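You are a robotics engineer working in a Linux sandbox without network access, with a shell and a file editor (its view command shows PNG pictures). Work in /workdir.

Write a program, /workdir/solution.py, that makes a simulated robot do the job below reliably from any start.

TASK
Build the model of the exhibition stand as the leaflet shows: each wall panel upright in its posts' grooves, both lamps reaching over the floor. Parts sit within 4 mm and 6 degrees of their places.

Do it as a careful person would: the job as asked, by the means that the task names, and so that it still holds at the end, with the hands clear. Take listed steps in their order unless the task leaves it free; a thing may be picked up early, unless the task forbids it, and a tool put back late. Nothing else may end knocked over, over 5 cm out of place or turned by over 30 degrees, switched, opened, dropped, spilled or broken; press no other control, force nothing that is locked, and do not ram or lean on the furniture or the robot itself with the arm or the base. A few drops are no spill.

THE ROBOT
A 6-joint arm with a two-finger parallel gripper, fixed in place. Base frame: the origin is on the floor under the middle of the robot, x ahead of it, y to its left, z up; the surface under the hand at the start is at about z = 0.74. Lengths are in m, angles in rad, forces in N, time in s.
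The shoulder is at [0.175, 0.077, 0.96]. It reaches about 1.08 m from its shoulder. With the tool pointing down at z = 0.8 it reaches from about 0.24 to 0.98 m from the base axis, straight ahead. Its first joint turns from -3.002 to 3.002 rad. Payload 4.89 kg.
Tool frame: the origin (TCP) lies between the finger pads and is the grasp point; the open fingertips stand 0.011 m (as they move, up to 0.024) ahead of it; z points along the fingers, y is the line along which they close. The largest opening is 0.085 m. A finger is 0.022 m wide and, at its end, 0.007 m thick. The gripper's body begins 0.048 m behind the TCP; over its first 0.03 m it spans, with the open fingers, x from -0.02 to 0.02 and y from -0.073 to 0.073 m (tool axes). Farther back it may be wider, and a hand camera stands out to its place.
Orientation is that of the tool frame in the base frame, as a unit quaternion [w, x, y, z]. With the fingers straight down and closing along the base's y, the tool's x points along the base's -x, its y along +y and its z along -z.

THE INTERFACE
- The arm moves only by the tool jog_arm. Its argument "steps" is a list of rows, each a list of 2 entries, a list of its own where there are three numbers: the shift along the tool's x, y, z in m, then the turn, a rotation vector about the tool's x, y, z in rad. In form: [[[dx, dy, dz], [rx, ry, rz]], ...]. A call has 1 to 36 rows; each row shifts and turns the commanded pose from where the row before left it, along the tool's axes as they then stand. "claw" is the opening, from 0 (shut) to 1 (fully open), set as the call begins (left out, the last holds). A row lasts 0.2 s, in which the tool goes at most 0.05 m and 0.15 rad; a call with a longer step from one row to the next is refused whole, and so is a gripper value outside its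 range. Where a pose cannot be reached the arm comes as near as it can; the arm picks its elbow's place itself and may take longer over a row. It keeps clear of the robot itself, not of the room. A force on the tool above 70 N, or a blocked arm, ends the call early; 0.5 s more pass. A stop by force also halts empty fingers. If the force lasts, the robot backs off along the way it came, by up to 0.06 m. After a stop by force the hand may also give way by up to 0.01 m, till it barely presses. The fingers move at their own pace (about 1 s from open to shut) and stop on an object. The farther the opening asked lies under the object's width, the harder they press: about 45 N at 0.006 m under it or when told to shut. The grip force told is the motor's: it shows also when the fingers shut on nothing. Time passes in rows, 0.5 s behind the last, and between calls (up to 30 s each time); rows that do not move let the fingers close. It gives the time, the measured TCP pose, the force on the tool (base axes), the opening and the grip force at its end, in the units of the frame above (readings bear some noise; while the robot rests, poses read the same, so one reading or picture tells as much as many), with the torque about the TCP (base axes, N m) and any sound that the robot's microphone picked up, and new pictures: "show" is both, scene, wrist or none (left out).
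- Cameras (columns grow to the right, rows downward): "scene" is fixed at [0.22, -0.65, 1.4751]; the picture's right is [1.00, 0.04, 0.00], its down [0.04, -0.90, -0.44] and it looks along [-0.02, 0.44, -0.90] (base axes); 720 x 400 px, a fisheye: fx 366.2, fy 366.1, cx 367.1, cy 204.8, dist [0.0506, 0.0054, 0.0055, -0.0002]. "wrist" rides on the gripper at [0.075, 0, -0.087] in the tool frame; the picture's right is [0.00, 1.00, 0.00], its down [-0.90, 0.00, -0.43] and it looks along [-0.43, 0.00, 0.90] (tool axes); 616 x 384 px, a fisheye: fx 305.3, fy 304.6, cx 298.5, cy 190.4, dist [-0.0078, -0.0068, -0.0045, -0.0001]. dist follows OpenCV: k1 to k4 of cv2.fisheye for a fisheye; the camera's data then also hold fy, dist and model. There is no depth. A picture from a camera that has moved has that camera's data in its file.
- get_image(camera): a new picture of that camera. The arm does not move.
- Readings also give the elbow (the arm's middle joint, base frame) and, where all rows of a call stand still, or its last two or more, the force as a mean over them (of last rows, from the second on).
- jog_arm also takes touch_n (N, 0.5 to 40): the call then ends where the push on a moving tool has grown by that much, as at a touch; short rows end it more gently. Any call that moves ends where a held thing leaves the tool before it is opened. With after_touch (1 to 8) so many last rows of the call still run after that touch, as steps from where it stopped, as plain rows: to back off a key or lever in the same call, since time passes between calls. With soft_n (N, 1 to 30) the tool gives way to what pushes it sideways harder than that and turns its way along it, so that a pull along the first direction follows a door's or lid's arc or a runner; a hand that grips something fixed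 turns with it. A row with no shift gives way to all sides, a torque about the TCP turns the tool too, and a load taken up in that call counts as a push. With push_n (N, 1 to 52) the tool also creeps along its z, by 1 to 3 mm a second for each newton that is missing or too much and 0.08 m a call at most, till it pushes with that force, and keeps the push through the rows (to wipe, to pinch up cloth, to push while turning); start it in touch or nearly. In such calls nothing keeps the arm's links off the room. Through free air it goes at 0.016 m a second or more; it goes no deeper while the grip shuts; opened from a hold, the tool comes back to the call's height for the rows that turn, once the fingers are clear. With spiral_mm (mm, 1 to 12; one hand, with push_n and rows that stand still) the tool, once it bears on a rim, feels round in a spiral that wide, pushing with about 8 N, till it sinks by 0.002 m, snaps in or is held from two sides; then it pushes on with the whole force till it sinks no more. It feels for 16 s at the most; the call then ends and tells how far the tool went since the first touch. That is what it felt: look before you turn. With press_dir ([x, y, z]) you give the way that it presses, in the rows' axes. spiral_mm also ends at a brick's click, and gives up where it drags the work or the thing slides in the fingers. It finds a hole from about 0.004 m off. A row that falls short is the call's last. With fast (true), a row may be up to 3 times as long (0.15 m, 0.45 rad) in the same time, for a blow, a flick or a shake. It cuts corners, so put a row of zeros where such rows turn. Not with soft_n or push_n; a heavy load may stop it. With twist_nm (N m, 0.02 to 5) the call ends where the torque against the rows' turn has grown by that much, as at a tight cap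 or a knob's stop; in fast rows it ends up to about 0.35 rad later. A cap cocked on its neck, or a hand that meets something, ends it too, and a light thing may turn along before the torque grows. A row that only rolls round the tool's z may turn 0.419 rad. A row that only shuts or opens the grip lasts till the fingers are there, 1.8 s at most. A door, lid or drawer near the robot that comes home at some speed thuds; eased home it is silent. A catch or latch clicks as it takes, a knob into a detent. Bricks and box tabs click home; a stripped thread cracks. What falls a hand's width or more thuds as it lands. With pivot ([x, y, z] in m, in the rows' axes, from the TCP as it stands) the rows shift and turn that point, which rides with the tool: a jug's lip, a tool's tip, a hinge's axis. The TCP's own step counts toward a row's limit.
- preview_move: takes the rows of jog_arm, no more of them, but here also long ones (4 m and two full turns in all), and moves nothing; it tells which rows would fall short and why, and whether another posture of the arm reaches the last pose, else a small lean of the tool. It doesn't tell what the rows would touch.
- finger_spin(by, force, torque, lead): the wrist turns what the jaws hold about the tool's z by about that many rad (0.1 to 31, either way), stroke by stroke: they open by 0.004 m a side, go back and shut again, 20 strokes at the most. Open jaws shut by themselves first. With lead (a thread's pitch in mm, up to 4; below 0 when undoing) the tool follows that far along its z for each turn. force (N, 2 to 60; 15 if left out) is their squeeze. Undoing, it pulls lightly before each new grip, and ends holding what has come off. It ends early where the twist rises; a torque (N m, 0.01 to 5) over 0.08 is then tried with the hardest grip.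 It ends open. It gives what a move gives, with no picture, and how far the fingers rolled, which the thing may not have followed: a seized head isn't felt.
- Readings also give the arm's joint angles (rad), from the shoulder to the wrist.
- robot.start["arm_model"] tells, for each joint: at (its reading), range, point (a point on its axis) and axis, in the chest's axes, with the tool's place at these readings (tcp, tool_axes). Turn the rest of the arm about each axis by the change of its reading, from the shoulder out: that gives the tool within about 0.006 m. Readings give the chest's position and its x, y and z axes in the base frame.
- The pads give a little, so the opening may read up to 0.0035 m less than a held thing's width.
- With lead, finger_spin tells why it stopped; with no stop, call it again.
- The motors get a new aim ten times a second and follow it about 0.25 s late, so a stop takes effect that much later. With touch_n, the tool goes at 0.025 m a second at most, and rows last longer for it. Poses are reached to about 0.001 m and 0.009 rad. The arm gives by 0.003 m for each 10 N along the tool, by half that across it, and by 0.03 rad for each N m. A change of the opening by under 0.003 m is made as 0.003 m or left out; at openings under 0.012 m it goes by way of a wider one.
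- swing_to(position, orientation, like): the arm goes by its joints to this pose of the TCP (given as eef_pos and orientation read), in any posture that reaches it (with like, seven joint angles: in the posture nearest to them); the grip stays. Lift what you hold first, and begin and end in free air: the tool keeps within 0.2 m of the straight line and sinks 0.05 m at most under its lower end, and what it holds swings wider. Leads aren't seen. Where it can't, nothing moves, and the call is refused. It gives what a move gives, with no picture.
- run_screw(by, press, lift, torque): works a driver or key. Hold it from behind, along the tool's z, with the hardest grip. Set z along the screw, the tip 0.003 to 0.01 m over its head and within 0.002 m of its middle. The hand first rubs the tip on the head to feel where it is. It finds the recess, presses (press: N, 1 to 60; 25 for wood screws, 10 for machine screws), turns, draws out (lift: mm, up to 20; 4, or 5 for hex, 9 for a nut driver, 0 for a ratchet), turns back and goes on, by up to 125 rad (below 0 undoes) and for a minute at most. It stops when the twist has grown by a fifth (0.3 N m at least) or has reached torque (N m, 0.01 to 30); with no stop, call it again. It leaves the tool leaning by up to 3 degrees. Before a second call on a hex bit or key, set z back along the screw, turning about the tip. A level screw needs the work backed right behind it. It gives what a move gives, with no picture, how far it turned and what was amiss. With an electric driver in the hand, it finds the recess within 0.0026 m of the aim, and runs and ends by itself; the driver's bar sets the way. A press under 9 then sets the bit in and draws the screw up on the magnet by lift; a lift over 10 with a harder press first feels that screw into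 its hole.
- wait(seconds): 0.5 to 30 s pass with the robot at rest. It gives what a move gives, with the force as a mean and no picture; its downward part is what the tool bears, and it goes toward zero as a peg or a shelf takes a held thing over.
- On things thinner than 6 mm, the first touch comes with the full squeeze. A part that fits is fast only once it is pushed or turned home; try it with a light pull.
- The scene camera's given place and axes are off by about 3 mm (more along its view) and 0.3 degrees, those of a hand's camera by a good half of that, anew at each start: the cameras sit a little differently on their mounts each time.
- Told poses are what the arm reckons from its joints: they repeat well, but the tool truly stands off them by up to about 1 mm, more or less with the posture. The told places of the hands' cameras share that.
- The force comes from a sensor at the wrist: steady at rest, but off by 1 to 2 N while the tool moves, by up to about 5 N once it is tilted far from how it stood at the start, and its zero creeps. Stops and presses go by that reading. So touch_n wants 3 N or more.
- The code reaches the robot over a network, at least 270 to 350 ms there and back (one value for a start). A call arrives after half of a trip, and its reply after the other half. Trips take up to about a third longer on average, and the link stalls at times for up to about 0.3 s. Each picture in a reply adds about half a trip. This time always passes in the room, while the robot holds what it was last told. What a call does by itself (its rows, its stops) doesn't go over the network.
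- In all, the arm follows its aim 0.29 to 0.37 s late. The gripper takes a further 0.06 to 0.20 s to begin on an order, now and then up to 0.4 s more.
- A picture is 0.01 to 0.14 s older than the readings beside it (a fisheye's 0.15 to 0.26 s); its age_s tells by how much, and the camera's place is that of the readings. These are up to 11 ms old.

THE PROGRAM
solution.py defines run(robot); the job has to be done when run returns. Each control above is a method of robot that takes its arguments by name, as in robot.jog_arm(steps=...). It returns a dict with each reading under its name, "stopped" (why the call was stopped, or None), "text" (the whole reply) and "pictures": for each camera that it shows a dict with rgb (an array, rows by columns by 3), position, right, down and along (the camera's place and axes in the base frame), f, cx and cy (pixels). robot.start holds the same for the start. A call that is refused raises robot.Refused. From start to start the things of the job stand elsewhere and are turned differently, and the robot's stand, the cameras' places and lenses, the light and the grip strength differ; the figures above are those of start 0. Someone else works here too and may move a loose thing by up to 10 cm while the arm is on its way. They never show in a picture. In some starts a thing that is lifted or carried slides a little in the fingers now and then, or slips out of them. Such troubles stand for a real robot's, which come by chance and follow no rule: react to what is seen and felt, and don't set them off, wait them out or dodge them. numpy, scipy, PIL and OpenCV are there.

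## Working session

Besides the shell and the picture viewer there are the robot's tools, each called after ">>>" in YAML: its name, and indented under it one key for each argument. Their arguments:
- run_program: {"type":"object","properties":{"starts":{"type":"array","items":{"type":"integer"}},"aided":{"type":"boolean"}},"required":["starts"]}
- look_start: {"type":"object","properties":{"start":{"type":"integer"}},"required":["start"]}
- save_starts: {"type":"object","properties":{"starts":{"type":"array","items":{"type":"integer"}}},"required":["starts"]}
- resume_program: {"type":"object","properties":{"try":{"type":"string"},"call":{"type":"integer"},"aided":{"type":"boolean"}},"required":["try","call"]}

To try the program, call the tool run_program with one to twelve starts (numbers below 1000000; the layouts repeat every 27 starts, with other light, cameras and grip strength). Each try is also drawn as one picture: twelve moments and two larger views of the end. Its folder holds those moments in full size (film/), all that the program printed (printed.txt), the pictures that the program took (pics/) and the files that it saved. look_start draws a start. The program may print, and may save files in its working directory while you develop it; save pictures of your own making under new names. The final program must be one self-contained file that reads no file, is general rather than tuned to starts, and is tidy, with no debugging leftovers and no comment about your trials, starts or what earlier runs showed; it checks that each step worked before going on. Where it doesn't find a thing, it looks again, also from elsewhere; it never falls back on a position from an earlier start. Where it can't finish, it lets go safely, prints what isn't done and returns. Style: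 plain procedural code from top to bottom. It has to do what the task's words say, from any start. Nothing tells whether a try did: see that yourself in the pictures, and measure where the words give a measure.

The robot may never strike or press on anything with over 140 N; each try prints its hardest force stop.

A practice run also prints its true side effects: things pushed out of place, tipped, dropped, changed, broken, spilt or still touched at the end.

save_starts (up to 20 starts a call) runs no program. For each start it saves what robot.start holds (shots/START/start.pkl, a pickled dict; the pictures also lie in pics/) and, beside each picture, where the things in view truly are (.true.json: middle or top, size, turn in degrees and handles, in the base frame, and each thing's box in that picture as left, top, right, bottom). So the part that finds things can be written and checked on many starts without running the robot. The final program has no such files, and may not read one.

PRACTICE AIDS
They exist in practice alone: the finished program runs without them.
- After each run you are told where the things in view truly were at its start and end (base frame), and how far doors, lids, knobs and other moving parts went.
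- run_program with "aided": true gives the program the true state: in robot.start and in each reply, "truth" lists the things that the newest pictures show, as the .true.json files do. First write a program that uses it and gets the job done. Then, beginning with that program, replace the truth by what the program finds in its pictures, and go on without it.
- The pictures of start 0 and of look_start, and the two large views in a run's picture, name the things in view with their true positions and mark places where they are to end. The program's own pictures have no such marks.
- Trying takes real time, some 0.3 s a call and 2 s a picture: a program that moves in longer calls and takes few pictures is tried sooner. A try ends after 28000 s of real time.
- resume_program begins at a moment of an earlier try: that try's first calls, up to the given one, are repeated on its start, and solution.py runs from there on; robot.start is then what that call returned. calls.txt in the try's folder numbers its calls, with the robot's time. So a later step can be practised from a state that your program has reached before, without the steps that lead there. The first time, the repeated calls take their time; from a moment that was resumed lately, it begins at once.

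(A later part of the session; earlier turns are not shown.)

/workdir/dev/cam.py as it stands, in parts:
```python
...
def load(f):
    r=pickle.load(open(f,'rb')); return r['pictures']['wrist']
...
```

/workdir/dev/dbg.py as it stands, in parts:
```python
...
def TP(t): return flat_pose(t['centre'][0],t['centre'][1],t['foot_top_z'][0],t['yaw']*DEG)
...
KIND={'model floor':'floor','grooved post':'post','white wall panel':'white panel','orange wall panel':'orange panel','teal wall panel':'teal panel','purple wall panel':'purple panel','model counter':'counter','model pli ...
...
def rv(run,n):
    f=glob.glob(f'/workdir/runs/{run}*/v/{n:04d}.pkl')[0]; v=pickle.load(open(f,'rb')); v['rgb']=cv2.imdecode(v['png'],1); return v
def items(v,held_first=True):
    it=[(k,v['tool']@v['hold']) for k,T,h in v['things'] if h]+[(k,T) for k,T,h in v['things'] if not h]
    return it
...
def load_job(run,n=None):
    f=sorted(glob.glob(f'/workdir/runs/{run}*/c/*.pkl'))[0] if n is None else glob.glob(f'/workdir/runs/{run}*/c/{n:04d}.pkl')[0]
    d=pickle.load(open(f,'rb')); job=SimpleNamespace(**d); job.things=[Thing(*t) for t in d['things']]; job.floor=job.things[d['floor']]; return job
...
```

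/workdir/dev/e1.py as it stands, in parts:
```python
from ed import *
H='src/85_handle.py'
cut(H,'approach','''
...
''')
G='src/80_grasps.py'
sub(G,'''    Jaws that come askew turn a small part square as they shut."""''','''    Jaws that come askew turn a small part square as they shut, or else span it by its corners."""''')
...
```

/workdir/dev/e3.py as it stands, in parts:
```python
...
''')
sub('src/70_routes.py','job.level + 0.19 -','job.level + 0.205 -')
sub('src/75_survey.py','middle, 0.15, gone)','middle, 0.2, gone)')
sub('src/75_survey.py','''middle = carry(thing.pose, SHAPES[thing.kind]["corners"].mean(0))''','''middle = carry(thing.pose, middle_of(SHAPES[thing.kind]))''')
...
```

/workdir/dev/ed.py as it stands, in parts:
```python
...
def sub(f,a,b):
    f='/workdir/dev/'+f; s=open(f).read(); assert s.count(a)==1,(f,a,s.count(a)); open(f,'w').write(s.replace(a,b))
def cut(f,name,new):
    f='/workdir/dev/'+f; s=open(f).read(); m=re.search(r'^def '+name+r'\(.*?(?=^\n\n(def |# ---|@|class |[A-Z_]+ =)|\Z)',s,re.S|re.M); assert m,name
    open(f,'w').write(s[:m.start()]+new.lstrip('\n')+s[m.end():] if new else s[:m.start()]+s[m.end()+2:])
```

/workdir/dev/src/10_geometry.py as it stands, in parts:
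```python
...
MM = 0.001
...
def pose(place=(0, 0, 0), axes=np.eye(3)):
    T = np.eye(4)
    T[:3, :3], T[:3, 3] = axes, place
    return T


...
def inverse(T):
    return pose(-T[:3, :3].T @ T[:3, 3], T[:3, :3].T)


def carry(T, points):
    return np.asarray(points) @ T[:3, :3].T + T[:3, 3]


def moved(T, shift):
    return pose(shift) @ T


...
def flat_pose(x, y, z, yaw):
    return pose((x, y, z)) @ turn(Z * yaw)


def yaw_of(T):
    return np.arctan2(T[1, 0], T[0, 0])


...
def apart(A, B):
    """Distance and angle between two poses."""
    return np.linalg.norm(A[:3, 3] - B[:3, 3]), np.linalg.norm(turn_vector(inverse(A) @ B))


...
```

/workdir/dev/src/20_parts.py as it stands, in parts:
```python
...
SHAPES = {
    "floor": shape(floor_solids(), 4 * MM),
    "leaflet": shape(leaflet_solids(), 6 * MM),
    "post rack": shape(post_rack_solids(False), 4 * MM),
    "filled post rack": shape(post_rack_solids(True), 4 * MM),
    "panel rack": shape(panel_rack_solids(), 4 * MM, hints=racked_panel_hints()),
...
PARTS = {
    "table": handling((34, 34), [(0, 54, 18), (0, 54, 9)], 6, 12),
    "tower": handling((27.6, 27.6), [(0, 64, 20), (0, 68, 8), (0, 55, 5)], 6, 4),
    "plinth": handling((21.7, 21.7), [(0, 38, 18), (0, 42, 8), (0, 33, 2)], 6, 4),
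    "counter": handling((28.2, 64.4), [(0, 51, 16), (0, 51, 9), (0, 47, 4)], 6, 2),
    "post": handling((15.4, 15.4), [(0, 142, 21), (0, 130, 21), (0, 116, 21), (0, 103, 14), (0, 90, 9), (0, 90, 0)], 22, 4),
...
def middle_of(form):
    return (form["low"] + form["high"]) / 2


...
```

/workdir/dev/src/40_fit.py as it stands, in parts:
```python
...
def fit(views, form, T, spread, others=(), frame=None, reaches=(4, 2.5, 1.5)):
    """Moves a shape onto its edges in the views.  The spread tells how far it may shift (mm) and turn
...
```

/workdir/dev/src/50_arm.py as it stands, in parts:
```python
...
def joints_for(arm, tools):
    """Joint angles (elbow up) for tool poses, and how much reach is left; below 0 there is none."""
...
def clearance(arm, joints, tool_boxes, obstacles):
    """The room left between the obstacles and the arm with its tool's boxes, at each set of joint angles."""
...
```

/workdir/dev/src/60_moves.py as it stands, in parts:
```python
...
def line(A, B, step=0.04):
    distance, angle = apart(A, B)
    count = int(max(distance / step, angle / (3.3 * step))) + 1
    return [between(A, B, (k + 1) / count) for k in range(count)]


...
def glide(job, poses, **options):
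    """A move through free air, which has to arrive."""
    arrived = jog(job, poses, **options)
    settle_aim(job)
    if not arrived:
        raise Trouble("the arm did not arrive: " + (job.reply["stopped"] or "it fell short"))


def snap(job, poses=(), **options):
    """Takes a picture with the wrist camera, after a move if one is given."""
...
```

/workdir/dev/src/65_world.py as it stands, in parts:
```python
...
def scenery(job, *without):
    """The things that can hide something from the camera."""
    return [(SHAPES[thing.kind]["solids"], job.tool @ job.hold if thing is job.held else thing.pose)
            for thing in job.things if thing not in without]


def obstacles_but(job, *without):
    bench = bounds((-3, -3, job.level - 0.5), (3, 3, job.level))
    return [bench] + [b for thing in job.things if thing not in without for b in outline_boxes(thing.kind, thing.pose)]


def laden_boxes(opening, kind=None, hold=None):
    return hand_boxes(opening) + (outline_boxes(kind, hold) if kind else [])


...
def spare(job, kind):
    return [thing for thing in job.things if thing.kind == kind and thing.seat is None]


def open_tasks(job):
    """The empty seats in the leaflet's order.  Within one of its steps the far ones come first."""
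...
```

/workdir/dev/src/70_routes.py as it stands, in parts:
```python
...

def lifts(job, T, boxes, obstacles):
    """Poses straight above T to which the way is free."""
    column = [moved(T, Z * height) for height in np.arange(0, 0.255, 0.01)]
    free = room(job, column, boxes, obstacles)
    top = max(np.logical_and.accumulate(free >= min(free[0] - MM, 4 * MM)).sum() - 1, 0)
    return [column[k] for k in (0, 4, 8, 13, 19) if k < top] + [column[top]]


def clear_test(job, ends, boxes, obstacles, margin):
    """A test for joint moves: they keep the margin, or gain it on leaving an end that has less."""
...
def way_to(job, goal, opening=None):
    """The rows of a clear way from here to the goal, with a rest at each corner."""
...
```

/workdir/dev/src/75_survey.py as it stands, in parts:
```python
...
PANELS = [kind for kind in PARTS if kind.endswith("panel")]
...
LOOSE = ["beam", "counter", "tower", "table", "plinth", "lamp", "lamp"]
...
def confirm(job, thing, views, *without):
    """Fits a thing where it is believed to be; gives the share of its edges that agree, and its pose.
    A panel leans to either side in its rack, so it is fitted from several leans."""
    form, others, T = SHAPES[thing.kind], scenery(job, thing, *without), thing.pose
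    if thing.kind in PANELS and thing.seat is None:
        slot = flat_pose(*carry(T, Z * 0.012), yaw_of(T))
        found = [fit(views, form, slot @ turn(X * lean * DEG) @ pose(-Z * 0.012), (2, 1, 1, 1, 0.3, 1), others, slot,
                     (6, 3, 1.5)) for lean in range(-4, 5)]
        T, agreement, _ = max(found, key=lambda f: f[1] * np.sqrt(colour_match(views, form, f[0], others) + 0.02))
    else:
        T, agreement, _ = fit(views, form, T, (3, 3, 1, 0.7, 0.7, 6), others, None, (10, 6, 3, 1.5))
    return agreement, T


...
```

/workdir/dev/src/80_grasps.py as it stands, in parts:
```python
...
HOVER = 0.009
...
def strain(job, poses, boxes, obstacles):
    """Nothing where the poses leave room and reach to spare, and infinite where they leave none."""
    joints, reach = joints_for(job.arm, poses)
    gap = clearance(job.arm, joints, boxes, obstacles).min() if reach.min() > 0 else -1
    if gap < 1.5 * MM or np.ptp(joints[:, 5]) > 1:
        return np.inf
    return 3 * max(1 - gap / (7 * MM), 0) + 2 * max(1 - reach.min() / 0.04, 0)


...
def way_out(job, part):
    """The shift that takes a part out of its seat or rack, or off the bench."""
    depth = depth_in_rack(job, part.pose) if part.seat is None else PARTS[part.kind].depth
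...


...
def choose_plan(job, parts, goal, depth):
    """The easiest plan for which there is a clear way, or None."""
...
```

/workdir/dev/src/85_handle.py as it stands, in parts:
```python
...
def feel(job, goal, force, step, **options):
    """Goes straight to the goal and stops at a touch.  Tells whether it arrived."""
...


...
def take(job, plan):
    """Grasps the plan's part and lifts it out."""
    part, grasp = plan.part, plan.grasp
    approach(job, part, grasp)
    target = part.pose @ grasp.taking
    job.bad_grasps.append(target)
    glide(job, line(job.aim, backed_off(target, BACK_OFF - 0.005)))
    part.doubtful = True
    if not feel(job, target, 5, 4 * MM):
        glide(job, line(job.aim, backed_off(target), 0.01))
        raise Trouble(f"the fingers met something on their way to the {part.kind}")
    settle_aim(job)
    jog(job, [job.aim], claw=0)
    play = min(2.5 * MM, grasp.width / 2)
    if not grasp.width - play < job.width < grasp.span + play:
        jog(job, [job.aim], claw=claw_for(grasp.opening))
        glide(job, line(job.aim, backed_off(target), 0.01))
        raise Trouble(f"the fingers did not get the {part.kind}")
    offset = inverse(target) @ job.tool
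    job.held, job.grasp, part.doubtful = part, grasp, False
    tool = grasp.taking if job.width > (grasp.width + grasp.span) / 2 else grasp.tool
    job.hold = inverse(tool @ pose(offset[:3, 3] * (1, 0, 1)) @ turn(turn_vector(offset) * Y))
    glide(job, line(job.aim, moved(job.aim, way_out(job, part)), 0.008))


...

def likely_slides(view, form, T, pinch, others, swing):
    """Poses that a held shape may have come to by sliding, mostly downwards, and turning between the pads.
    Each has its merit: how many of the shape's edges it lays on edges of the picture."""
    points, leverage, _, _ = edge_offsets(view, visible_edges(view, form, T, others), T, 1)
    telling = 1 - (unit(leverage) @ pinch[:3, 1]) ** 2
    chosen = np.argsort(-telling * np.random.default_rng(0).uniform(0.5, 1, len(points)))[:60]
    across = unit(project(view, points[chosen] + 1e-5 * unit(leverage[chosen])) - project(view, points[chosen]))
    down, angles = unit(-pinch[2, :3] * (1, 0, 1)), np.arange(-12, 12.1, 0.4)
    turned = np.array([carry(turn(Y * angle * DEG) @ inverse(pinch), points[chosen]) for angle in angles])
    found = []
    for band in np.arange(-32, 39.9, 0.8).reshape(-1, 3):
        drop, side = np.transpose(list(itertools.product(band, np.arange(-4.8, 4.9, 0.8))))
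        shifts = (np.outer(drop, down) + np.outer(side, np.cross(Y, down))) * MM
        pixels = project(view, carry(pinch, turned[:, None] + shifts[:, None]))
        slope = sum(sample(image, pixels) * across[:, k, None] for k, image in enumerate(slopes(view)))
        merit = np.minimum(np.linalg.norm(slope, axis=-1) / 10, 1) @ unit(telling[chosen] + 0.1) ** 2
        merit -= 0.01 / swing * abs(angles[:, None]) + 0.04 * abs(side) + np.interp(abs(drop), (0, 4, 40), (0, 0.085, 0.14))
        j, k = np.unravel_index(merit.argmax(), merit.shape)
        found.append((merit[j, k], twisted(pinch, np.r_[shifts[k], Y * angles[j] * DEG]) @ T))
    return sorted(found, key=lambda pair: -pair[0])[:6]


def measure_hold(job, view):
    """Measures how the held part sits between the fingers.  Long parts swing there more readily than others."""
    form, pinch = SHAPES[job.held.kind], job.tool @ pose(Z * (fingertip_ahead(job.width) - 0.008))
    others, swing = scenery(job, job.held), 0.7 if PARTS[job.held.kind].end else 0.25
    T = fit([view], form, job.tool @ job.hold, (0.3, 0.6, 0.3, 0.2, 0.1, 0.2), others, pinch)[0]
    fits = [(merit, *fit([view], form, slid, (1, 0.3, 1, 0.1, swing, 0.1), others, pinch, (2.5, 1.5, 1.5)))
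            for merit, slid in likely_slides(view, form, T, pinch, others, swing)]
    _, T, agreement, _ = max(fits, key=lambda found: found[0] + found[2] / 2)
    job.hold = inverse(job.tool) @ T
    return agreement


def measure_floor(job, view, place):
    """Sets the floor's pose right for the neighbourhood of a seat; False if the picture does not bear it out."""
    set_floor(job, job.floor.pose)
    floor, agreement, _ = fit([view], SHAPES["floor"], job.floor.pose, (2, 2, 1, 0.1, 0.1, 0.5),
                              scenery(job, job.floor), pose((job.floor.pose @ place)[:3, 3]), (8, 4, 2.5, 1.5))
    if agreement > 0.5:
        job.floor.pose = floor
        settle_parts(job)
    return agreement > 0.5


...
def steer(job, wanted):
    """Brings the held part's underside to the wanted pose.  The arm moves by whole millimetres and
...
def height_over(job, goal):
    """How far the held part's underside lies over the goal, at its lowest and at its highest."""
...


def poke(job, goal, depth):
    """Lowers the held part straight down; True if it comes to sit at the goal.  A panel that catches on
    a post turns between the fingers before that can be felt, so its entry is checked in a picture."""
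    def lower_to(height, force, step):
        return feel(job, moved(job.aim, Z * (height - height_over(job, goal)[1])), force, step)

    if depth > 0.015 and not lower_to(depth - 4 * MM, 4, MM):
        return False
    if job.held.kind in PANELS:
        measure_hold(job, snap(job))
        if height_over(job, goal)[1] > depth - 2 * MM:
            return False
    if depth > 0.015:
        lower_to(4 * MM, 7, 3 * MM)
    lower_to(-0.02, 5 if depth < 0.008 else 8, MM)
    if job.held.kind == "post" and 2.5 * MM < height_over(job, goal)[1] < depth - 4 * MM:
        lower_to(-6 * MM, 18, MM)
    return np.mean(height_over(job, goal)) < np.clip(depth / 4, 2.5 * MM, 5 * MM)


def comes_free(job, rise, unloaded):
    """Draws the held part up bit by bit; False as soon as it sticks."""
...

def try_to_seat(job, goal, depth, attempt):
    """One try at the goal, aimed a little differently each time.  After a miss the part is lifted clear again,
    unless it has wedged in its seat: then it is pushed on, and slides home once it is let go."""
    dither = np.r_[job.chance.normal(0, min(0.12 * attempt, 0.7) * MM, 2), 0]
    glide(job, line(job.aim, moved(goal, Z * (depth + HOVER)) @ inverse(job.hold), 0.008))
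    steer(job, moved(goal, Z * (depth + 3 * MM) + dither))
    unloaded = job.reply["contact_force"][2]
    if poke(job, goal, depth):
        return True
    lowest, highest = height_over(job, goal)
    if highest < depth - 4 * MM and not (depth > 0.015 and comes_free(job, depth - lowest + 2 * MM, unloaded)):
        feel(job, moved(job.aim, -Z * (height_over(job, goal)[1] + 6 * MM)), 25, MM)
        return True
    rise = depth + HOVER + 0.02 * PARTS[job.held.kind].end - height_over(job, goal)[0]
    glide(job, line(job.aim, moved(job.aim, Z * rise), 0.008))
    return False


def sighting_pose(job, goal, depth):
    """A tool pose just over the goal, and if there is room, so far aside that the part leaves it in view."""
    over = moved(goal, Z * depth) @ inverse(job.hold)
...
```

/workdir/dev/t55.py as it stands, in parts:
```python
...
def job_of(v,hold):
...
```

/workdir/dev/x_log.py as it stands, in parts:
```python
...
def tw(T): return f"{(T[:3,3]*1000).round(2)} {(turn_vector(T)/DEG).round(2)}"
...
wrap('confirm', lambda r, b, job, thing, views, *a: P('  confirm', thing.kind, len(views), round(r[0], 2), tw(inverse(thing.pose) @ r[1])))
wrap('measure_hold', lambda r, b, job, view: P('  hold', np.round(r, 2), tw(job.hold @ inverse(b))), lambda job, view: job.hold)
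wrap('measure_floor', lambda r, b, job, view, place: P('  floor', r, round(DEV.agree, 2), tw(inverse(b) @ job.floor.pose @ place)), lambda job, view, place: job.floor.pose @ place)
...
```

View /workdir/dev/m.png

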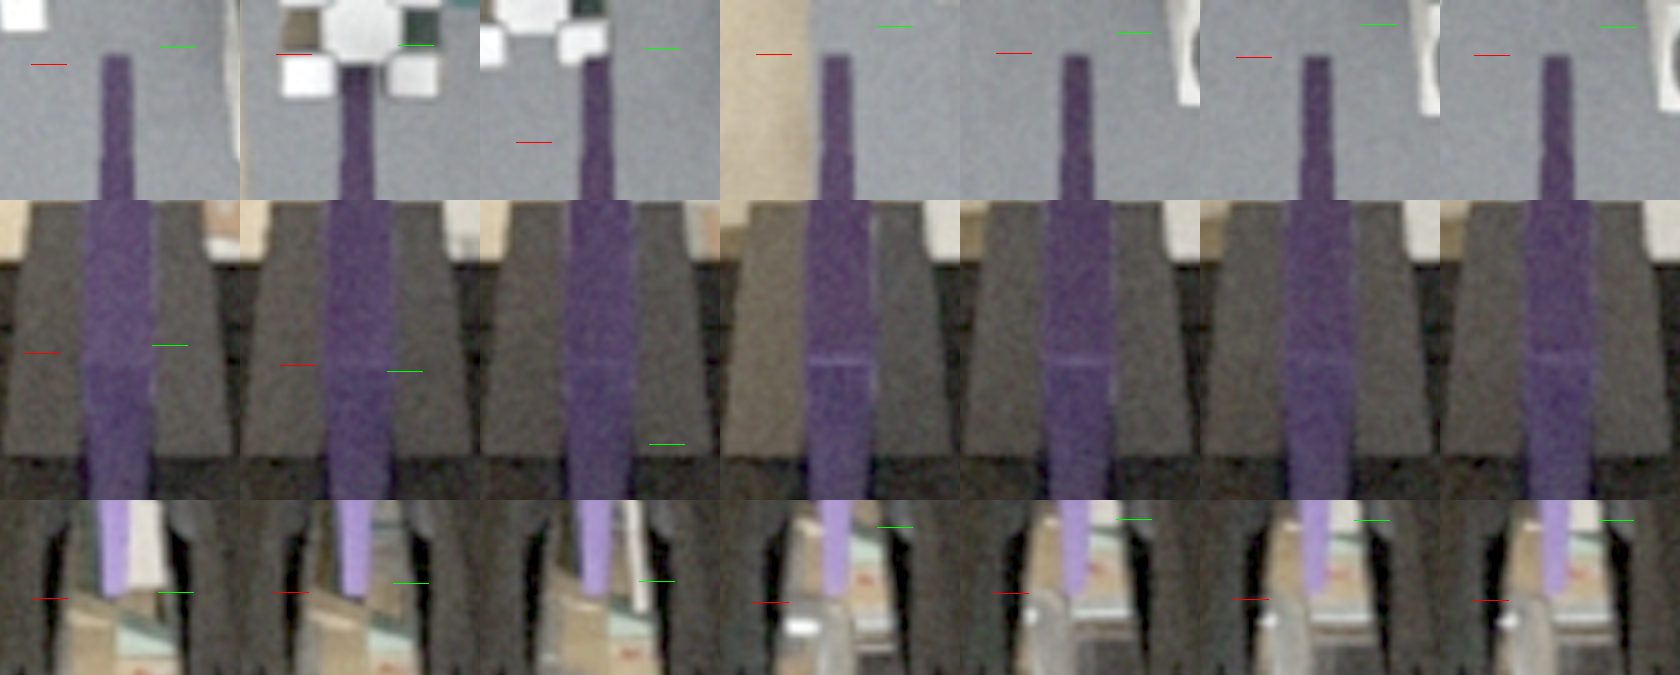

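```bash
cd /workdir/runs; grep -E "^\[(37[0-9]|38[0-9]|39[0-2])\]" 026_start310/log.txt | cut -c1-170; sed -n '/^3\(7[4-9]\|8[0-9]\) /p' 026_start310/jogs.txt | cut -c1-200; echo; grep -E "^\[(4[4-7][0-9])\]" 026_start310/log.txt | cut -c1-170 | head -40;  echo; grep -E "^\[(9[0-9]|10[0-3])\]" 026_start291/log.txt | cut -c1-170; sed -n '/^\(9[0-9]\|10[0-3]\) /p' 026_start291/jogs.txt | cut -c1-200
```

```text
[373]   steer 4 [-0.28 -0.61  0.12] [ 0.09 -0.35 -0.31]
[374]   POKE purple panel False [ -0.97  -0.41 130.1 ] [ 0.3  -0.94 -0.29] [0.3, -1.3, 2.4]
[375]   TROUBLE in do_next the purple panel does not go in
[375] ===== ['purple panel'] held purple panel doubt [] 1446 s
[375]   SET_DOWN purple panel [330.7 927.3 744.4] yaw 135.0 tilt [-1.1 -1.6]
[378]   hold 0.87 [ 0.11  0.01 -0.2 ] [-0.06 -0.13  0.04]
[380]   steer 1 [-0.22 -0.01 -0.65] [ 0.22  0.15 -0.05]
[381]   POKE purple panel False [ 0.42 -0.66 17.11] [ 0.18 -0.41 -0.06] [-0.4, -1.4, 1.4]
[384]   hold 0.87 [-0.07 -0.03  0.3 ] [-0.02  0.19  0.01]
[386]   TROUBLE in do_next the arm did not arrive: it fell short
[386] ===== ['purple panel'] held purple panel doubt [] 1483 s
[386]   SET_DOWN purple panel [330.7 927.3 744.4] yaw 135.0 tilt [-1.1 -1.6]
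[388]   hold 0.8 [-1.86 -0.03 -1.58] [ 0.    3.38 -0.01]
[392]   steer 3 [0.31 0.28 1.24] [ 0.01 -0.3   0.03]
374 8 {'touch_n': 4} [0.5646, 0.5244, 0.993] [0.3, -1.3, 2.4] [0.17, 0.03, 0.08] 0.0029 stopped in row 8: the force on the tool changed by as much a
375 2 {} [0.5645, 0.5243, 1.0074] [0.3, -1.6, 0.7] [0.15, 0.17, 0.09] 0.0029 
376 25 {} [0.3429, 0.8863, 0.917] [-0.5, -1.3, 0.9] [0.07, -0.12, -0.05] 0.0029 
377 11 {'touch_n': 5} [0.3426, 0.8862, 0.8763] [-0.3, -1.0, -0.1] [0.09, -0.04, -0.02] 0.0029 
378 4 {'show': 'wrist'} [0.3426, 0.8862, 0.8763] [-0.5, -0.9, 0.1] [0.08, -0.08, -0.04] 0.0029 
379 3 {} [0.3553, 0.8995, 0.8663] [-0.4, -0.8, 0.0] [0.05, -0.04, -0.01] 0.0029 
380 1 {} [0.355, 0.8996, 0.8599] [0.1, -1.1, 0.0] [0.11, 0.01, 0.01] 0.0029 
381 7 {'touch_n': 4} [0.3553, 0.8993, 0.8564] [-0.4, -1.4, 1.4] [0.14, -0.08, -0.06] 0.0029 stopped in row 7: the force on the tool changed by as much a
382 2 {} [0.3556, 0.8994, 0.8693] [-0.8, -1.6, -0.5] [0.2, -0.06, -0.09] 0.0029 
383 5 {'touch_n': 5} [0.3672, 0.9118, 0.8776] [-0.5, -0.7, 0.4] [0.03, -0.08, -0.02] 0.0029 
384 4 {'show': 'wrist'} [0.3672, 0.9118, 0.8777] [-0.4, -0.9, 0.3] [0.06, -0.07, -0.03] 0.0029 
385 3 {} [0.3557, 0.8997, 0.8706] [0.9, 0.4, 5.7] [-0.06, -0.35, 0.07] 0.0032 
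386 2 {} [0.354, 0.9007, 0.8687] [-2.5, 1.2, 17.1] [-0.05, -0.39, -0.01] 0.0029 
387 6 {'touch_n': 5} [0.3536, 0.8975, 0.8638] [0.0, -0.2, 0.1] [0.14, -0.24, -0.06] 0.0032 stopped in row 3: the force on the tool changed by as much a
388 5 {'show': 'wrist'} [0.3526, 0.8977, 0.8764] [-0.7, -0.6, -0.7] [0.1, -0.06, -0.04] 0.0029 
389 3 {} [0.3548, 0.8982, 0.8634] [-0.1, -1.4, 0.6] [0.09, -0.06, -0.03] 0.0029 

[440]   hold 0.85 [-0.07 -0.01  0.31] [ 0.01 -0.09 -0.01]
[442]   steer 1 [-0.38 -0.16 -0.16] [ 0.22  0.25 -0.13]
[444]   hold 0.85 [-0.22  0.09  0.1 ] [ 0.08  0.15 -0.05]
[446]   POKE purple panel True [-1.87 -0.88  3.99] [-0.07  0.59 -0.16] [-1.1, -1.7, 1.7]
[448]   confirm purple panel 1 0.82 [-0.99 -0.98 -0.73] [-1.78  0.27 -0.14]
[448] ===== ['purple panel'] held None doubt [] 1642 s
[449]   plan purple panel 2.5 [-35.36   0.   106.03] [  0. 170.   0.] 0.021
[450]   confirm purple panel 1 0.93 [-1.06  0.7  -0.01] [ 0.32 -0.03  0.22]
[454]   took 2.9 [0.34 0.   0.07] [ 0.   -0.09  0.  ]
[455] ===== ['purple panel'] held purple panel doubt [] 1655 s
[455]   SET_DOWN purple panel [332.3 926.  743.6] yaw 135.0 tilt [-2.3 -2.5]
[457]   hold 0.81 [-0.02  0.49 -0.17] [0.17 0.1  0.08]
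[462]   steer 4 [-0.46  0.08 -0.09] [-0.06 -0.25 -0.2 ]
[464]   hold 0.8 [-0.3  -0.02  0.4 ] [-0.09 -0.18 -0.08]
[466]   POKE purple panel True [ 0.99 -0.24  0.52] [-0.04 -0.57 -0.07] [-0.5, 0.6, 1.4]
[468]   confirm purple panel 1 0.83 [-0.08 -0.15  0.33] [-0.   -0.01  0.06]
[468] ===== ['purple panel'] held None doubt [] 1687 s
[469]   plan purple panel 3.7 [-36.03   0.   105.79] [  0. 150.   0.] 0.021
[470]   confirm purple panel 1 0.81 [-0.46 -0.67  1.59] [-0.4  -0.36 -0.14]
[474]   took 2.9 [-0.4   0.    0.56] [0.   0.36 0.  ]
[477]   hold 0.83 [-0.6   0.53  1.18] [0.12 0.46 0.02]
[477]   floor True 0.76 [ 1.47  3.43 -1.56] [-0.07 -0.05 -0.14]
[477]   seat [-0.11  1.07  0.  ] [0. 0. 0.]

[92]   steer 3 [-0.16 -0.04 -0.19] [0.15 1.3  0.06]
[96]   POKE post True [-0.15 -0.    2.19] [0.18 0.89 0.04] [-1.1, 0.2, 12.6]
[98]   TROUBLE in do_next the arm did not arrive: it fell short
[98] ===== ['post'] held None doubt ['post'] 554 s
[101]   confirm post 3 0.75 [ 0.23  0.4  -0.72] [ 0.06 -0.06 -0.22]
[101] ===== ['post'] held None doubt [] 564 s
[102]   plan post 0.2 [ -0.   -0.  145.1] [-127.28  127.28    0.  ] 0.033
[103]   confirm post 1 0.73 [ 0.08 -0.26  0.14] [-0.24 -0.16 -0.15]
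90 1 {} [0.7152, 0.5857, 0.9141] [-0.8, -0.1, 0.5] [0.0, -0.11, -0.03] 0.016 
91 1 {} [0.7174, 0.5851, 0.9151] [-0.1, 0.4, -0.6] [-0.08, 0.01, -0.03] 0.016 
92 1 {} [0.7179, 0.5841, 0.9151] [-0.1, 0.2, -0.2] [-0.03, 0.02, -0.01] 0.016 
93 8 {'touch_n': 4} [0.7171, 0.584, 0.9082] [0.8, 0.0, 0.0] [0.02, -0.23, -0.02] 0.016 
94 5 {'touch_n': 7} [0.717, 0.5841, 0.8958] [-0.9, 0.4, 3.7] [-0.09, -0.16, -0.01] 0.016 
95 26 {'touch_n': 8} [0.7173, 0.5847, 0.8953] [-0.4, 1.0, 0.7] [-0.12, -0.18, -0.03] 0.016 stopped in row 7: the force on the tool changed by as much a
96 12 {'touch_n': 18} [0.717, 0.5846, 0.8925] [-1.1, 0.2, 12.6] [-0.19, 0.09, -0.05] 0.016 
97 1 {'claw': 0.3929411764705882} [0.7171, 0.5847, 0.8924] [0.6, 0.3, -0.3] [-0.03, 0.11, -0.01] 0.0332 
98 9 {'show': 'wrist'} [0.7155, 0.5791, 0.9335] [-0.5, 0.6, -0.7] [-0.07, -0.06, -0.04] 0.0332 
99 11 {'show': 'wrist', 'claw': 1} [0.6424, 0.5206, 1.0429] [0.2, 0.6, -0.4] [-0.09, 0.04, -0.02] 0.0852 
100 14 {'show': 'wrist', 'claw': 1} [0.7495, 0.4944, 1.0431] [-0.2, 1.0, -0.1] [-0.14, -0.02, -0.04] 0.0852 
101 23 {'show': 'wrist', 'claw': 1} [0.6274, 0.6305, 1.0431] [-0.5, 0.0, 0.5] [0.0, -0.04, -0.01] 0.0852 
103 18 {'show': 'wrist', 'claw': 0.3929411764705882} [0.8092, 0.4136, 0.9387] [-0.1, 0.4, 0.5] [-0.06, -0.01, -0.01] 0.0336 
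```

```bash
cd /workdir/dev; sed -n 1,94p src/50_arm.py; grep -n "refus\|farther" ../runs/026_start310/calls.txt | head
```

```text
# ---------------------------------------------------------------- the arm's geometry

FULL_OPENING = 0.085


def arm_sizes(start):
    model = start["arm_model"]
    points = np.array(model["point"])[[0, 1, 3, 4, 5, 6]]
    across = np.array(model["axis"][1])
    flat = points - np.outer((points - points[0]) @ across, across)
    return {"foot": points[0] + np.round(start["chest position"], 3),
            "upper": np.linalg.norm(flat[2] - flat[1]), "fore": np.linalg.norm(flat[3] - flat[2]),
            "side": (points[4] - points[0]) @ across, "wrist": np.linalg.norm(flat[5] - flat[4] + (
                np.array(model["tool_axes"][2]) * ((flat[4] - flat[5]) @ model["tool_axes"][2]))),
            "hand": (np.array(model["tcp"]) - points[4]) @ model["tool_axes"][2],
            "range": np.array(model["range"])[[0, 1, 3, 4, 5, 6]]}


def turns(axis, angles):
    return Rotation.from_rotvec(np.outer(angles, axis)).as_matrix()


def joints_for(arm, tools):
    """Joint angles (elbow up) for tool poses, and how much reach is left; below 0 there is none."""
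    tools = np.reshape(tools, (-1, 4, 4))
    wrist = tools[:, :3, 3] - arm["hand"] * tools[:, :3, 2] - arm["foot"]
    radius = np.maximum(np.hypot(wrist[:, 0], wrist[:, 1]), arm["side"] + MM)
    swing = np.arctan2(wrist[:, 1], wrist[:, 0]) - np.arcsin(arm["side"] / radius)
    axes = turns(Z, -swing) @ tools[:, :3, :3]
    lean = np.arcsin(np.clip(-axes[:, 1, 2], -1, 1))
    pitch = np.arctan2(-axes[:, 0, 2], -axes[:, 2, 2])
    rest = turns(X, lean) @ turns(Y, -pitch) @ axes
    roll = np.arctan2(rest[:, 1, 0], -rest[:, 0, 0])
    out = np.sqrt(radius ** 2 - arm["side"] ** 2) - arm["wrist"] * np.cos(pitch)
    up = wrist[:, 2] + arm["wrist"] * np.sin(pitch)
    span, upper, fore = np.hypot(out, up), arm["upper"], arm["fore"]
    elbow = np.arccos(np.clip((span ** 2 - upper ** 2 - fore ** 2) / (2 * upper * fore), -1, 1))
    shoulder = np.arctan2(out, up) - np.arctan2(fore * np.sin(elbow), upper + fore * np.cos(elbow))
    joints = np.c_[swing, shoulder, elbow, shoulder + elbow - pitch, lean + np.pi / 2, roll]
    inside = ((joints > arm["range"][:, 0] + 0.04) & (joints < arm["range"][:, 1] - 0.04)).all(1)
    usable = inside & (np.abs(lean) < 68 * DEG) & (elbow < 2.6)
    return joints, np.where(usable, upper + fore - span - 3 * MM, -1.0)


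def arm_frames(arm, joints):
    """Poses of the upper arm, the forearm, the wrist and the tool at these joint angles."""
    joints = np.reshape(joints, (-1, 6))
    frames = np.tile(np.eye(4), (4, len(joints), 1, 1))
    plane = turns(Z, joints[:, 0])
    pitches = np.cumsum(joints[:, 1:4] * (1, 1, -1), axis=1)
    for k in range(3):
        frames[k, :, :3, :3] = plane @ turns(Y, pitches[:, k])
    frames[3, :, :3, :3] = (frames[2, :, :3, :3] @ turns(X, np.pi / 2 - joints[:, 4])
                            @ np.diag([-1.0, 1.0, -1.0]) @ turns(Z, joints[:, 5]))
    frames[0, :, :3, 3] = arm["foot"]
    frames[1, :, :3, 3] = frames[0, :, :3, 3] + arm["upper"] * frames[0, :, :3, 2]
    frames[2, :, :3, 3] = frames[1, :, :3, 3] + arm["fore"] * frames[1, :, :3, 2]
    frames[3, :, :3, 3] = (frames[2, :, :3, 3] + frames[2, :, :3, :3] @ (arm["wrist"], arm["side"], 0)
                           + arm["hand"] * frames[3, :, :3, 2])
    return frames


def bounds(low, high, T=np.eye(4)):
    """A box as its middle's pose and its half sizes."""
    low, high = np.asarray(low, float), np.asarray(high, float)
    return T @ pose((low + high) / 2), (high - low) / 2


def fingertip_ahead(opening):
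    """The fingers swing forward as they shut."""
    link = 0.05715
    return 0.011 + 0.93 * (np.sqrt(link ** 2 - (opening / 2 - 0.0049) ** 2) - 0.043)


def finger_limits(opening):
    """Boxes round the pads, the fingers and their links, in the tool frame."""
    half, tip = opening / 2, fingertip_ahead(opening)
    limits = []
    for side in (-1, 1):
        for x, inner, outer, back, front in ((0.011, 0, 0.008, 0.040, 0), (0.0115, 0.002, 0.016, 0.050, 0.013),
                                             (0.0195, 0.003, 0.034, 0.075, 0.036)):
            ys = sorted((side * (half + inner), side * (half + outer)))
            limits.append(((-x, ys[0], tip - back), (x, ys[1], tip - front)))
    return limits


@functools.lru_cache(maxsize=None)
def finger_solids(opening):
    """What of the hand hides things from its camera."""
    limits = finger_limits(opening) + [((-0.02, -0.075, -0.1), (0.02, 0.075, -0.056))]
    return [box(*np.transpose([low, high]) / MM + (-0.5, 0.5)) for low, high in limits]
```

```bash
cd /workdir/dev; cat > t67.py <<'E'
from dbg import *
rows=[]
for f in sorted(glob.glob('/workdir/runs/02[56]_*/v/*.pkl'))[int(sys.argv[1])::2]:
    v=pickle.load(open(f,'rb'))
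    h=[k for k,T,h in v['things'] if h]
    if not h or not v['truth']: continue
    tf=[t for t in v['truth'] if t['name']=='model floor']
    F=[T for k,T,hh in v['things'] if k=='floor'][0]
    P=carry(inverse(F)@v['tool']@v['hold'],np.zeros(3))
    if not tf or abs(P[0])>.17 or abs(P[1])>.125 or '283' in f: continue
    v['rgb']=cv2.imdecode(v['png'],1)
    others=[(SHAPES[k]['solids'],v['tool']@v['hold'] if hh else T) for k,T,hh in v['things'] if k!='floor']
    F=flat_pose(*F[:2,3],F[2,3],yaw_of(F)); P[2]=0.028
    frame=pose(carry(F,P)); o=[]
    for spread,reach in (((2,2,1,.1,.1,.5),(8,4,2.5,1.5)),((1,1,.5,.1,.1,.3),(2.5,1.5,1.5))):
        T,a,n=fit([v],SHAPES['floor'],F,spread,others,frame,reach)
        o.append((a,carry(T,P)))
    rows.append((f.split('/')[3]+':'+f[-8:-4],h[0],carry(F,P),o,carry(TP(tf[0]),P)))
pickle.dump(rows,open(f'cache/fl{sys.argv[1]}.pkl','wb'))
E
export OMP_NUM_THREADS=1; python3 t67.py 0 & python3 t67.py 1; wait; cat > t68.py <<'E'
from dbg import *
rows=sorted(pickle.load(open('cache/fl0.pkl','rb'))+pickle.load(open('cache/fl1.pkl','rb')),key=lambda r:r[0]); print(len(rows))
c=0
for name,k,prior,o,true in rows:
    d=np.linalg.norm((o[0][1]-o[1][1])[:2])/MM
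    if d>0.7 and (c:=c+1)<30: print(name,k,[(round(a,2),((p-true)/MM).round(1).tolist()) for a,p in o],((prior-true)/MM).round(1))
print(c)
E
python3 t68.py
```

```text
371
026_start310:0343 purple panel [(np.float64(0.66), [0.3, 3.2, -1.6]), (np.float64(0.88), [0.3, 0.1, 0.3])] [-0.1  0.1 -0.1]
1
```

```bash
cd /workdir/dev; cat > t69.py <<'E'
from wd import *
job=load_job('026_start310',448)
kind,place=open_tasks(job)[0]
plan=choose_plan(job,spare(job,kind),job.floor.pose@place,PARTS[kind].depth)
v=rv('026_start310',457)
job.held=plan.part; job.width=.0029; job.hold=v['hold']; job.aim=job.tool=moved(plan.part.pose@plan.grasp.tool,way_out(job,plan.part))
goal=job.floor.pose@place@plan.spin
sight=sighting_pose(job,goal,.132)
print(joints_for(job.arm,[job.aim,sight,goal@inverse(job.hold),moved(goal,Z*.135)@inverse(job.hold)]))
above = lifts(job, sight, laden_boxes(job.width, job.held.kind, job.hold), obstacles_but(job, job.held))
print([T[2,3] for T in above])
rows=[job.aim]+way_to(job,above[1 if len(above)>1 else 0])
print(np.array([apart(a,b) for a,b in zip(rows,rows[1:])]).round(3).T)
print(joints_for(job.arm,rows)[1])
E
OMP_NUM_THREADS=1 python3 t69.py; sed -n '/^45[0-9] /p' ../runs/026_start310/calls.txt | cut -c1-400; cat src/10_geometry.py | sed -n 1,75p
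```

```text
(array([[ 1.0747,  1.2976,  0.197 ,  1.6076,  1.4197, -1.2752],
       [ 0.5958,  0.473 ,  1.3321,  1.9768,  1.5775,  0.0356],
       [ 0.625 ,  0.6244,  1.5101,  2.3059,  1.5825,  0.0644],
       [ 0.625 ,  0.4947,  1.3438,  2.0099,  1.5825,  0.0644]]), array([0.001 , 0.1713, 0.2186, 0.1742]))
[np.float64(1.0259519478665087), np.float64(1.0659519478665087), np.float64(1.1059519478665087), np.float64(1.1559519478665088), np.float64(1.2159519478665086), np.float64(1.2759519478665087)]
[[0.039 0.038 0.038 0.038 0.037 0.037 0.036 0.036 0.035 0.035 0.034 0.034 0.033 0.033 0.032 0.032 0.    0.    0.026 0.026 0.026 0.026 0.026]
 [0.112 0.112 0.112 0.112 0.112 0.112 0.112 0.112 0.112 0.112 0.112 0.112 0.112 0.112 0.112 0.112 0.    0.    0.    0.    0.    0.    0.   ]]
[0.001  0.0029 0.0053 0.0081 0.0113 0.0148 0.0188 0.0231 0.0278 0.033  0.0385 0.0443 0.0506 0.0572 0.0642 0.0716 0.0794 0.0794 0.0794 0.0953 0.1106 0.1252 0.1392 0.1524]
450 1051.4 s jog_arm
451 1053.0 s jog_arm
452 1056.4 s jog_arm
453 1058.1 s jog_arm
454 1059.8 s jog_arm
455 1061.2 s jog_arm
456 1063.0 s jog_arm
457 1065.1 s jog_arm
458 1066.2 s jog_arm
459 1067.3 s jog_arm
"""Builds the model of the exhibition stand in the order of its leaflet.

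Every part is found in pictures of the wrist camera by fitting its shape to the
edges and colours there.  Grasps and ways are planned on a model of the arm.
A held part is measured again over its place, felt into it, let go only once it
is seated, and then looked at.  Lengths are in metres unless a name says mm.
"""
import copy
import functools
import itertools
from dataclasses import dataclass
from types import SimpleNamespace

import cv2
import numpy as np
from scipy.ndimage import binary_fill_holes
from scipy.spatial import ConvexHull
from scipy.spatial.transform import Rotation

MM = 0.001
DEG = np.pi / 180
X, Y, Z = np.eye(3)


# ---------------------------------------------------------------- poses

def unit(v):
    return np.asarray(v, float) / np.linalg.norm(v, axis=-1, keepdims=True)


def pose(place=(0, 0, 0), axes=np.eye(3)):
    T = np.eye(4)
    T[:3, :3], T[:3, 3] = axes, place
    return T


def turn(vector):
    return pose(axes=cv2.Rodrigues(np.array(vector, float))[0])


def turn_vector(T):
    return Rotation.from_matrix(T[:3, :3]).as_rotvec()


def inverse(T):
    return pose(-T[:3, :3].T @ T[:3, 3], T[:3, :3].T)


def carry(T, points):
    return np.asarray(points) @ T[:3, :3].T + T[:3, 3]


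def moved(T, shift):
    return pose(shift) @ T


def turned_about(point, vector):
    return pose(point) @ turn(vector) @ pose(-np.asarray(point, float))


def flat_pose(x, y, z, yaw):
    return pose((x, y, z)) @ turn(Z * yaw)


def yaw_of(T):
    return np.arctan2(T[1, 0], T[0, 0])


def between(A, B, share):
    axes = A[:3, :3] @ turn(share * turn_vector(inverse(A) @ B))[:3, :3]
    return pose(A[:3, 3] + share * (B[:3, 3] - A[:3, 3]), axes)


def apart(A, B):
    """Distance and angle between two poses."""
```

```bash
cd /workdir/runs; grep -E "^\[(3[3-9]|[4-6][0-9]|10[5-9]|11[0-9]|12[0-2])\]" 026_start281/log.txt | cut -c1-130 | grep -v "floor True"; echo; grep -E "^\[(8[0-9]|9[0-5])\]" 026_start287/log.txt | cut -c1-130; grep -E "^\[(18[0-9]|19[0-9]|20[0-5])\]" 026_start291/log.txt | cut -c1-130
```

```text
[33]   steer 4 [ 0.27  0.48 -0.12] [ 0.31 -0.42  0.12]
[34]   POKE plinth False [0.78 0.31 5.28] [ 0.31 -0.42  0.12] [-0.3, 0.0, 0.4]
[37]   hold 0.58 [-0.01  0.07 -0.03] [ 0.13  0.11 -0.01]
[42]   steer 4 [ 0.38 -0.01  0.1 ] [ 0.26 -0.43  0.15]
[43]   POKE plinth False [0.57 0.3  4.9 ] [ 0.26 -0.43  0.15] [0.2, 0.2, 0.7]
[46]   hold 0.58 [0.02 0.   0.01] [ 0.2   0.06 -0.04]
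[51]   steer 4 [ 0.3   0.38 -0.25] [-0.64 -0.03  0.17]
[52]   POKE plinth False [ 0.03 -0.24  5.05] [-0.64 -0.03  0.17] [0.3, -0.2, -0.4]
[55]   hold 0.63 [-0.02  0.03  0.01] [ 0.13 -0.02 -0.03]
[59]   steer 3 [ 0.    0.11 -0.9 ] [ 0.83 -0.02  0.2 ]
[60]   POKE plinth False [-0.23  0.34  4.91] [ 0.83 -0.02  0.2 ] [-0.3, 0.4, -0.2]
[63]   hold 0.59 [-0.01 -0.03  0.01] [ 0.05  0.03 -0.  ]
[66]   steer 2 [ 0.08  0.04 -0.11] [ 0.13 -0.75  0.15]
[67]   POKE plinth True [-0.19 -0.32  0.09] [ 0.13 -0.75  0.15] [-0.6, 0.0, 0.6]
[69]   confirm plinth 1 0.7 [-1.17  0.09  0.67] [-0.08  0.63  0.54]
[69] ===== ['tower'] held None doubt [] 412 s
[106]   confirm counter 1 0.92 [-0.19  4.54 -1.31] [ 4.81 -0.05 -0.64]
[110]   took 64.0 [ 0.    0.74 -0.6 ] [ 0.05 -0.   -0.  ]
[113]   hold 0.61 [-0.95  0.38 -0.04] [-0.01  4.48 -0.01]
[118]   steer 4 [-0.78  0.5  -0.56] [-0.32 -0.2   0.24]
[119]   POKE counter True [-0.03 -0.01 -0.56] [-0.32 -0.2   0.24] [0.1, -0.2, 1.2]
[121]   confirm counter 1 0.72 [-0.14  0.51 -1.06] [0.17 0.05 0.08]
[121] ===== ['post'] held None doubt [] 550 s
[122]   plan post 1.8 [ -0.   -0.  145.1] [-127.28  127.28    0.  ] 0.033

[83]   took 28.1 [-0.22  0.    0.87] [0.   0.06 0.  ]
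[86]   hold 0.91 [ 1.37  0.63 16.29] [-0.28 -2.99  0.06]
[86]   floor True 0.89 [ 0.15  0.43 -0.05] [0.09 0.05 0.11]
[88]   steer 1 [-0.14  0.07 -0.34] [ 0.02  0.01 -0.09]
[89]   POKE tower True [ 0.32 -0.2  -1.64] [ 0.02  0.01 -0.09] [0.2, 0.3, -0.2]
[91]   floor True 0.97 [-0.26 -0.19 -0.36] [ 0.04  0.01 -0.09]
[91]   confirm tower 1 0.87 [ 0.24  0.05 -0.88] [-0.15  0.36 -0.06]
[91] ===== ['table'] held None doubt [] 748 s
[92]   plan table 0.0 [-0.    0.   58.95] [  0. 180.   0.] 0.052
[93]   confirm table 1 0.76 [ 0.08 -0.63 -0.31] [-0.03 -0.12  0.75]
[181]   hold 0.59 [-0.2   0.39 -0.39] [0.21 0.15 0.03]
[181]   floor True 0.88 [ 0.1   0.31 -0.06] [ 0.08  0.05 -0.07]
[183]   steer 1 [-0.07  0.3  -1.01] [-0.05  0.18  0.03]
[186]   POKE post True [ 1.24  0.25 -0.1 ] [ 0.09 -0.29  0.03] [-0.3, -0.4, 0.6]
[188]   floor True 0.93 [ 0.13 -0.38  0.36] [-0.07 -0.03  0.03]
[188]   confirm post 1 0.74 [ 0.97  0.5  -0.51] [ 0.09 -0.24 -0.32]
[188] ===== ['teal panel'] held None doubt [] 831 s
[189]   plan lamp 8.8 [ 0.    8.42 31.58] [110.4  110.4  -29.58] 0.036
[190]   confirm lamp 1 0.82 [-0.25 -2.49 -0.44] [-0.88 -0.21 -1.28]
[194]   took 22.8 [0.   0.36 0.49] [ 0.25 -0.    0.  ]
[194]   SET_DOWN lamp [642.  277.6 740. ] yaw 109.6 tilt [0. 0.]
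[197]   hold 0.78 [-1.45  0.12  0.28] [0.07 0.15 0.3 ]
[199]   steer 1 [ 0.13 -0.09 -0.14] [-0.1  -0.12  0.17]
[200]   POKE lamp True [ 0.05 -0.08 -0.4 ] [-0.32 -0.08  0.16] [0.1, 0.3, 0.7]
[202]   confirm lamp 1 0.91 [ 0.23  1.32 -0.38] [-0.35 -0.01 -0.07]
[202] ===== ['teal panel'] held None doubt [] 892 s
[203]   plan teal panel 0.8 [  0.    -0.   106.07] [-180.    0.    0.] 0.021
[204]   confirm teal panel 1 0.93 [-0.31  0.07 -0.12] [0.19 0.02 0.11]
```

```bash
cd /workdir/dev; cat > e2.py <<'E'
from ed import *
H='src/85_handle.py'
sub(H,'''    job.hold = inverse(tool @ pose(''','''    job.hold = job.first_hold = inverse(tool @ pose(''')
sub(H,'def likely_slides(view, form, T, pinch, others, swing):','def likely_slides(view, form, T, pinch, others, swing, farthest):')
sub(H,'''    for band in np.arange(-32, 39.9, 0.8).reshape(-1, 3):
        drop, side = np.transpose(list(itertools.product(band, np.arange(-4.8, 4.9, 0.8))))
''','''    for band in np.arange(-4.8, farthest, 2.4):
        drop, side = np.transpose(list(itertools.product(band + np.array([-0.8, 0, 0.8]), np.arange(-4.8, 4.9, 0.8))))
''')
sub(H,'''def measure_hold(job, view):
    """Measures how the held part sits between the fingers.  Long parts swing there more readily than others."""''','''def measure_hold(job, view, former, farthest):
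    """Measures how the held part sits between the fingers, if it may have slid so many mm from a former hold.
    Long parts swing there more readily than others."""''')
sub(H,'job.tool @ job.hold, (0.3, 0.6, 0.3','job.tool @ former, (0.3, 0.6, 0.3')
sub(H,'pinch, others, swing)]','pinch, others, swing, farthest)]')
sub(H,'measure_hold(job, snap(job))','measure_hold(job, snap(job), job.hold, 3)')
sub(H,'    measure_hold(job, view)\n','    measure_hold(job, view, job.first_hold, 45)\n')
sub(H,'''    floor, agreement, _ = fit([view], SHAPES["floor"], job.floor.pose, (2, 2, 1, 0.1, 0.1, 0.5),
                              scenery(job, job.floor), pose((job.floor.pose @ place)[:3, 3]), (8, 4, 2.5, 1.5))
''','''    fits = [fit([view], SHAPES["floor"], job.floor.pose, (2, 2, 1, 0.1, 0.1, 0.5), scenery(job, job.floor),
                pose((job.floor.pose @ place)[:3, 3]), reaches) for reaches in ((2.5, 1.5, 1.5), (8, 4, 2.5, 1.5))]
    floor, agreement, _ = max(fits, key=lambda found: found[1])
''')
cut(H,'try_to_seat','''
def try_to_seat(job, goal, depth, attempt):
    """One try at the goal, aimed a little differently each time.  After a miss the part is lifted clear again,
    unless it has wedged in its seat: then it is pushed on, and slides home once it is let go."""
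    dither = np.r_[job.chance.normal(0, min(0.12 * attempt, 0.7) * MM, 2), 0]
    if not feel(job, moved(goal, Z * (depth + HOVER)) @ inverse(job.hold), 5, 4 * MM):
        glide(job, [moved(job.aim, Z * HOVER)])
        return False
    steer(job, moved(goal, Z * (depth + 3 * MM) + dither))
    start, unloaded = job.aim[2, 3], job.reply["contact_force"][2]
    if poke(job, goal, depth):
        return True
    entered = height_over(job, goal)[1] < depth - 4 * MM
    if entered and not (depth > 0.015 and comes_free(job, start - job.aim[2, 3], unloaded)):
        feel(job, moved(job.aim, -Z * (height_over(job, goal)[1] + 6 * MM)), 25, MM)
        return True
    rise = max(start - job.aim[2, 3], depth - height_over(job, goal)[0]) + HOVER + 0.02 * PARTS[job.held.kind].end
    glide(job, line(job.aim, moved(job.aim, Z * rise), 0.008))
    return False
''')
R='src/70_routes.py'
cut(R,'lifts','''
def lifts(job, T, boxes, obstacles):
    """T and poses straight above it to which the way is free."""
    column = [moved(T, Z * height) for height in np.arange(0, 0.255, 0.01)]
    joints, reach = joints_for(job.arm, column)
    free = clearance(job.arm, joints, boxes, obstacles)
    top = np.logical_and.accumulate(((free >= min(free[0] - MM, 4 * MM)) & (reach > 0))[1:]).sum()
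    return [column[k] for k in (0, 4, 8, 13, 19) if k < top] + [column[top]]
''')
G='src/80_grasps.py'
sub(G,'2 * max(1 - reach.min() / 0.04, 0)','np.interp(reach.min(), (0, 0.01, 0.04), (3.5, 1.5, 0))')
S='src/75_survey.py'
sub(S,'''        T, agreement, _ = fit(views, form, T, (3, 3, 1, 0.7, 0.7, 6), others, None, (10, 6, 3, 1.5))
''','''        lean = 0.1 if thing.seat is None and thing.kind in LOOSE and T[2, 2] > 0.999 else 0.7
        T, agreement, _ = fit(views, form, T, (3, 3, 1, lean, lean, 6), others, None, (10, 6, 3, 1.5))
''')
sub('x_log.py',"lambda r, b, job, view: P('  hold', np.round(r, 2), tw(job.hold @ inverse(b))), lambda job, view: job.hold)","lambda r, b, job, view, *a: P('  hold', np.round(r, 2), tw(job.hold @ inverse(b))), lambda job, view, *a: job.hold)")
E
python3 e2.py; cat > t70.py <<'E'
"""hold measure on all held views of runs: from the first hold; compare with logged result and truth"""
from dbg import *
from t55 import job_of
import re
NAME={v:k for k,v in KIND.items()}
n=0
for run in sorted(sum((glob.glob(f'/workdir/runs/{p}') for p in sys.argv[2:]),[]))[int(sys.argv[1])::2]:
    first=None; prev=None; fs=sorted(glob.glob(run+'/v/*.pkl')); V=[pickle.load(open(f,'rb')) for f in fs]
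    jogs={int(l.split()[0]):l for l in open(run+'/jogs.txt')}
    for i,v in enumerate(V):
        h=[k for k,T,h in v['things'] if h]
        if not h: first=None; continue
        c=v['calls']
        if first is None: first=v['hold']; count=0
        count+=1
        if count>8 or not v['truth']: continue
        v['rgb']=cv2.imdecode(v['png'],1); k=h[0]
        entry=k in PANELS and "'touch_n': 4" in jogs.get(c-1,'')
        j=job_of(v,last if count>1 else first)
        a=measure_hold(j,v,*((last,3) if entry else (first,45))); last=j.hold
        T=j.tool@j.hold; mid=carry(T,middle_of(SHAPES[k]))
        ts=[t for t in v['truth'] if t['name']==NAME[k]]
        if ts:
            t=min(ts,key=lambda t:np.linalg.norm(t['centre']-mid)); e=(mid-t['centre'])/MM; tilt=np.degrees(np.arccos(min(T[2,2],1))); n+=1
            if np.linalg.norm(e)<60 and (np.linalg.norm(e)>2.3 or abs(tilt-t['tilt'])>1.2): print(run[-12:],c,k,'entry'*entry,round(a,2),e.round(1),round(tilt,1),t['tilt'],flush=True)
        v.pop('rgb'); v.pop('slopes',0)
print(n)
E
export OMP_NUM_THREADS=1; time (python3 t70.py 0 '026_*' '025_*' > /tmp/a0 & python3 t70.py 1 '026_*' '025_*' > /tmp/a1; wait); cat /tmp/a0 /tmp/a1 | cut -c1-120 | head -60
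```

```text
025_start275 27 beam  0.66 [0.9 1.1 1.5] 2.0 4
025_start275 341 beam  0.84 [0.  0.1 2.4] 0.9 2
025_start283 108 post  0.55 [-2.6 -1.8  1.9] 0.6 0
025_start283 114 post  0.55 [-2.  -1.9 -0.1] 1.5 2
025_start283 120 post  0.57 [-2.6 -1.6  2.1] 1.9 2
025_start283 132 post  0.56 [-3.  -0.6  6.3] 3.9 2
026_start271 44 plinth  0.61 [-0.7 -0.3  1.5] 1.4 0
026_start271 279 purple panel  0.84 [ 0.3 -0.4  2.5] 0.3 0
026_start286 266 purple panel  0.83 [0.1 0.7 2.4] 0.1 0
026_start286 270 purple panel entry 0.76 [-0.   0.8  2.2] 0.1 0
155
026_start310 780 purple panel  0.86 [-0.5 -1.1  3.2] 4.4 4
026_start310 787 purple panel  0.88 [-0.7 -0.7  2.2] 4.0 4
026_start310 817 purple panel  0.72 [-1.  -0.8  2.1] 6.0 7
198
real	1m41.446s
user	3m4.514s
sys	0m1.616s
```

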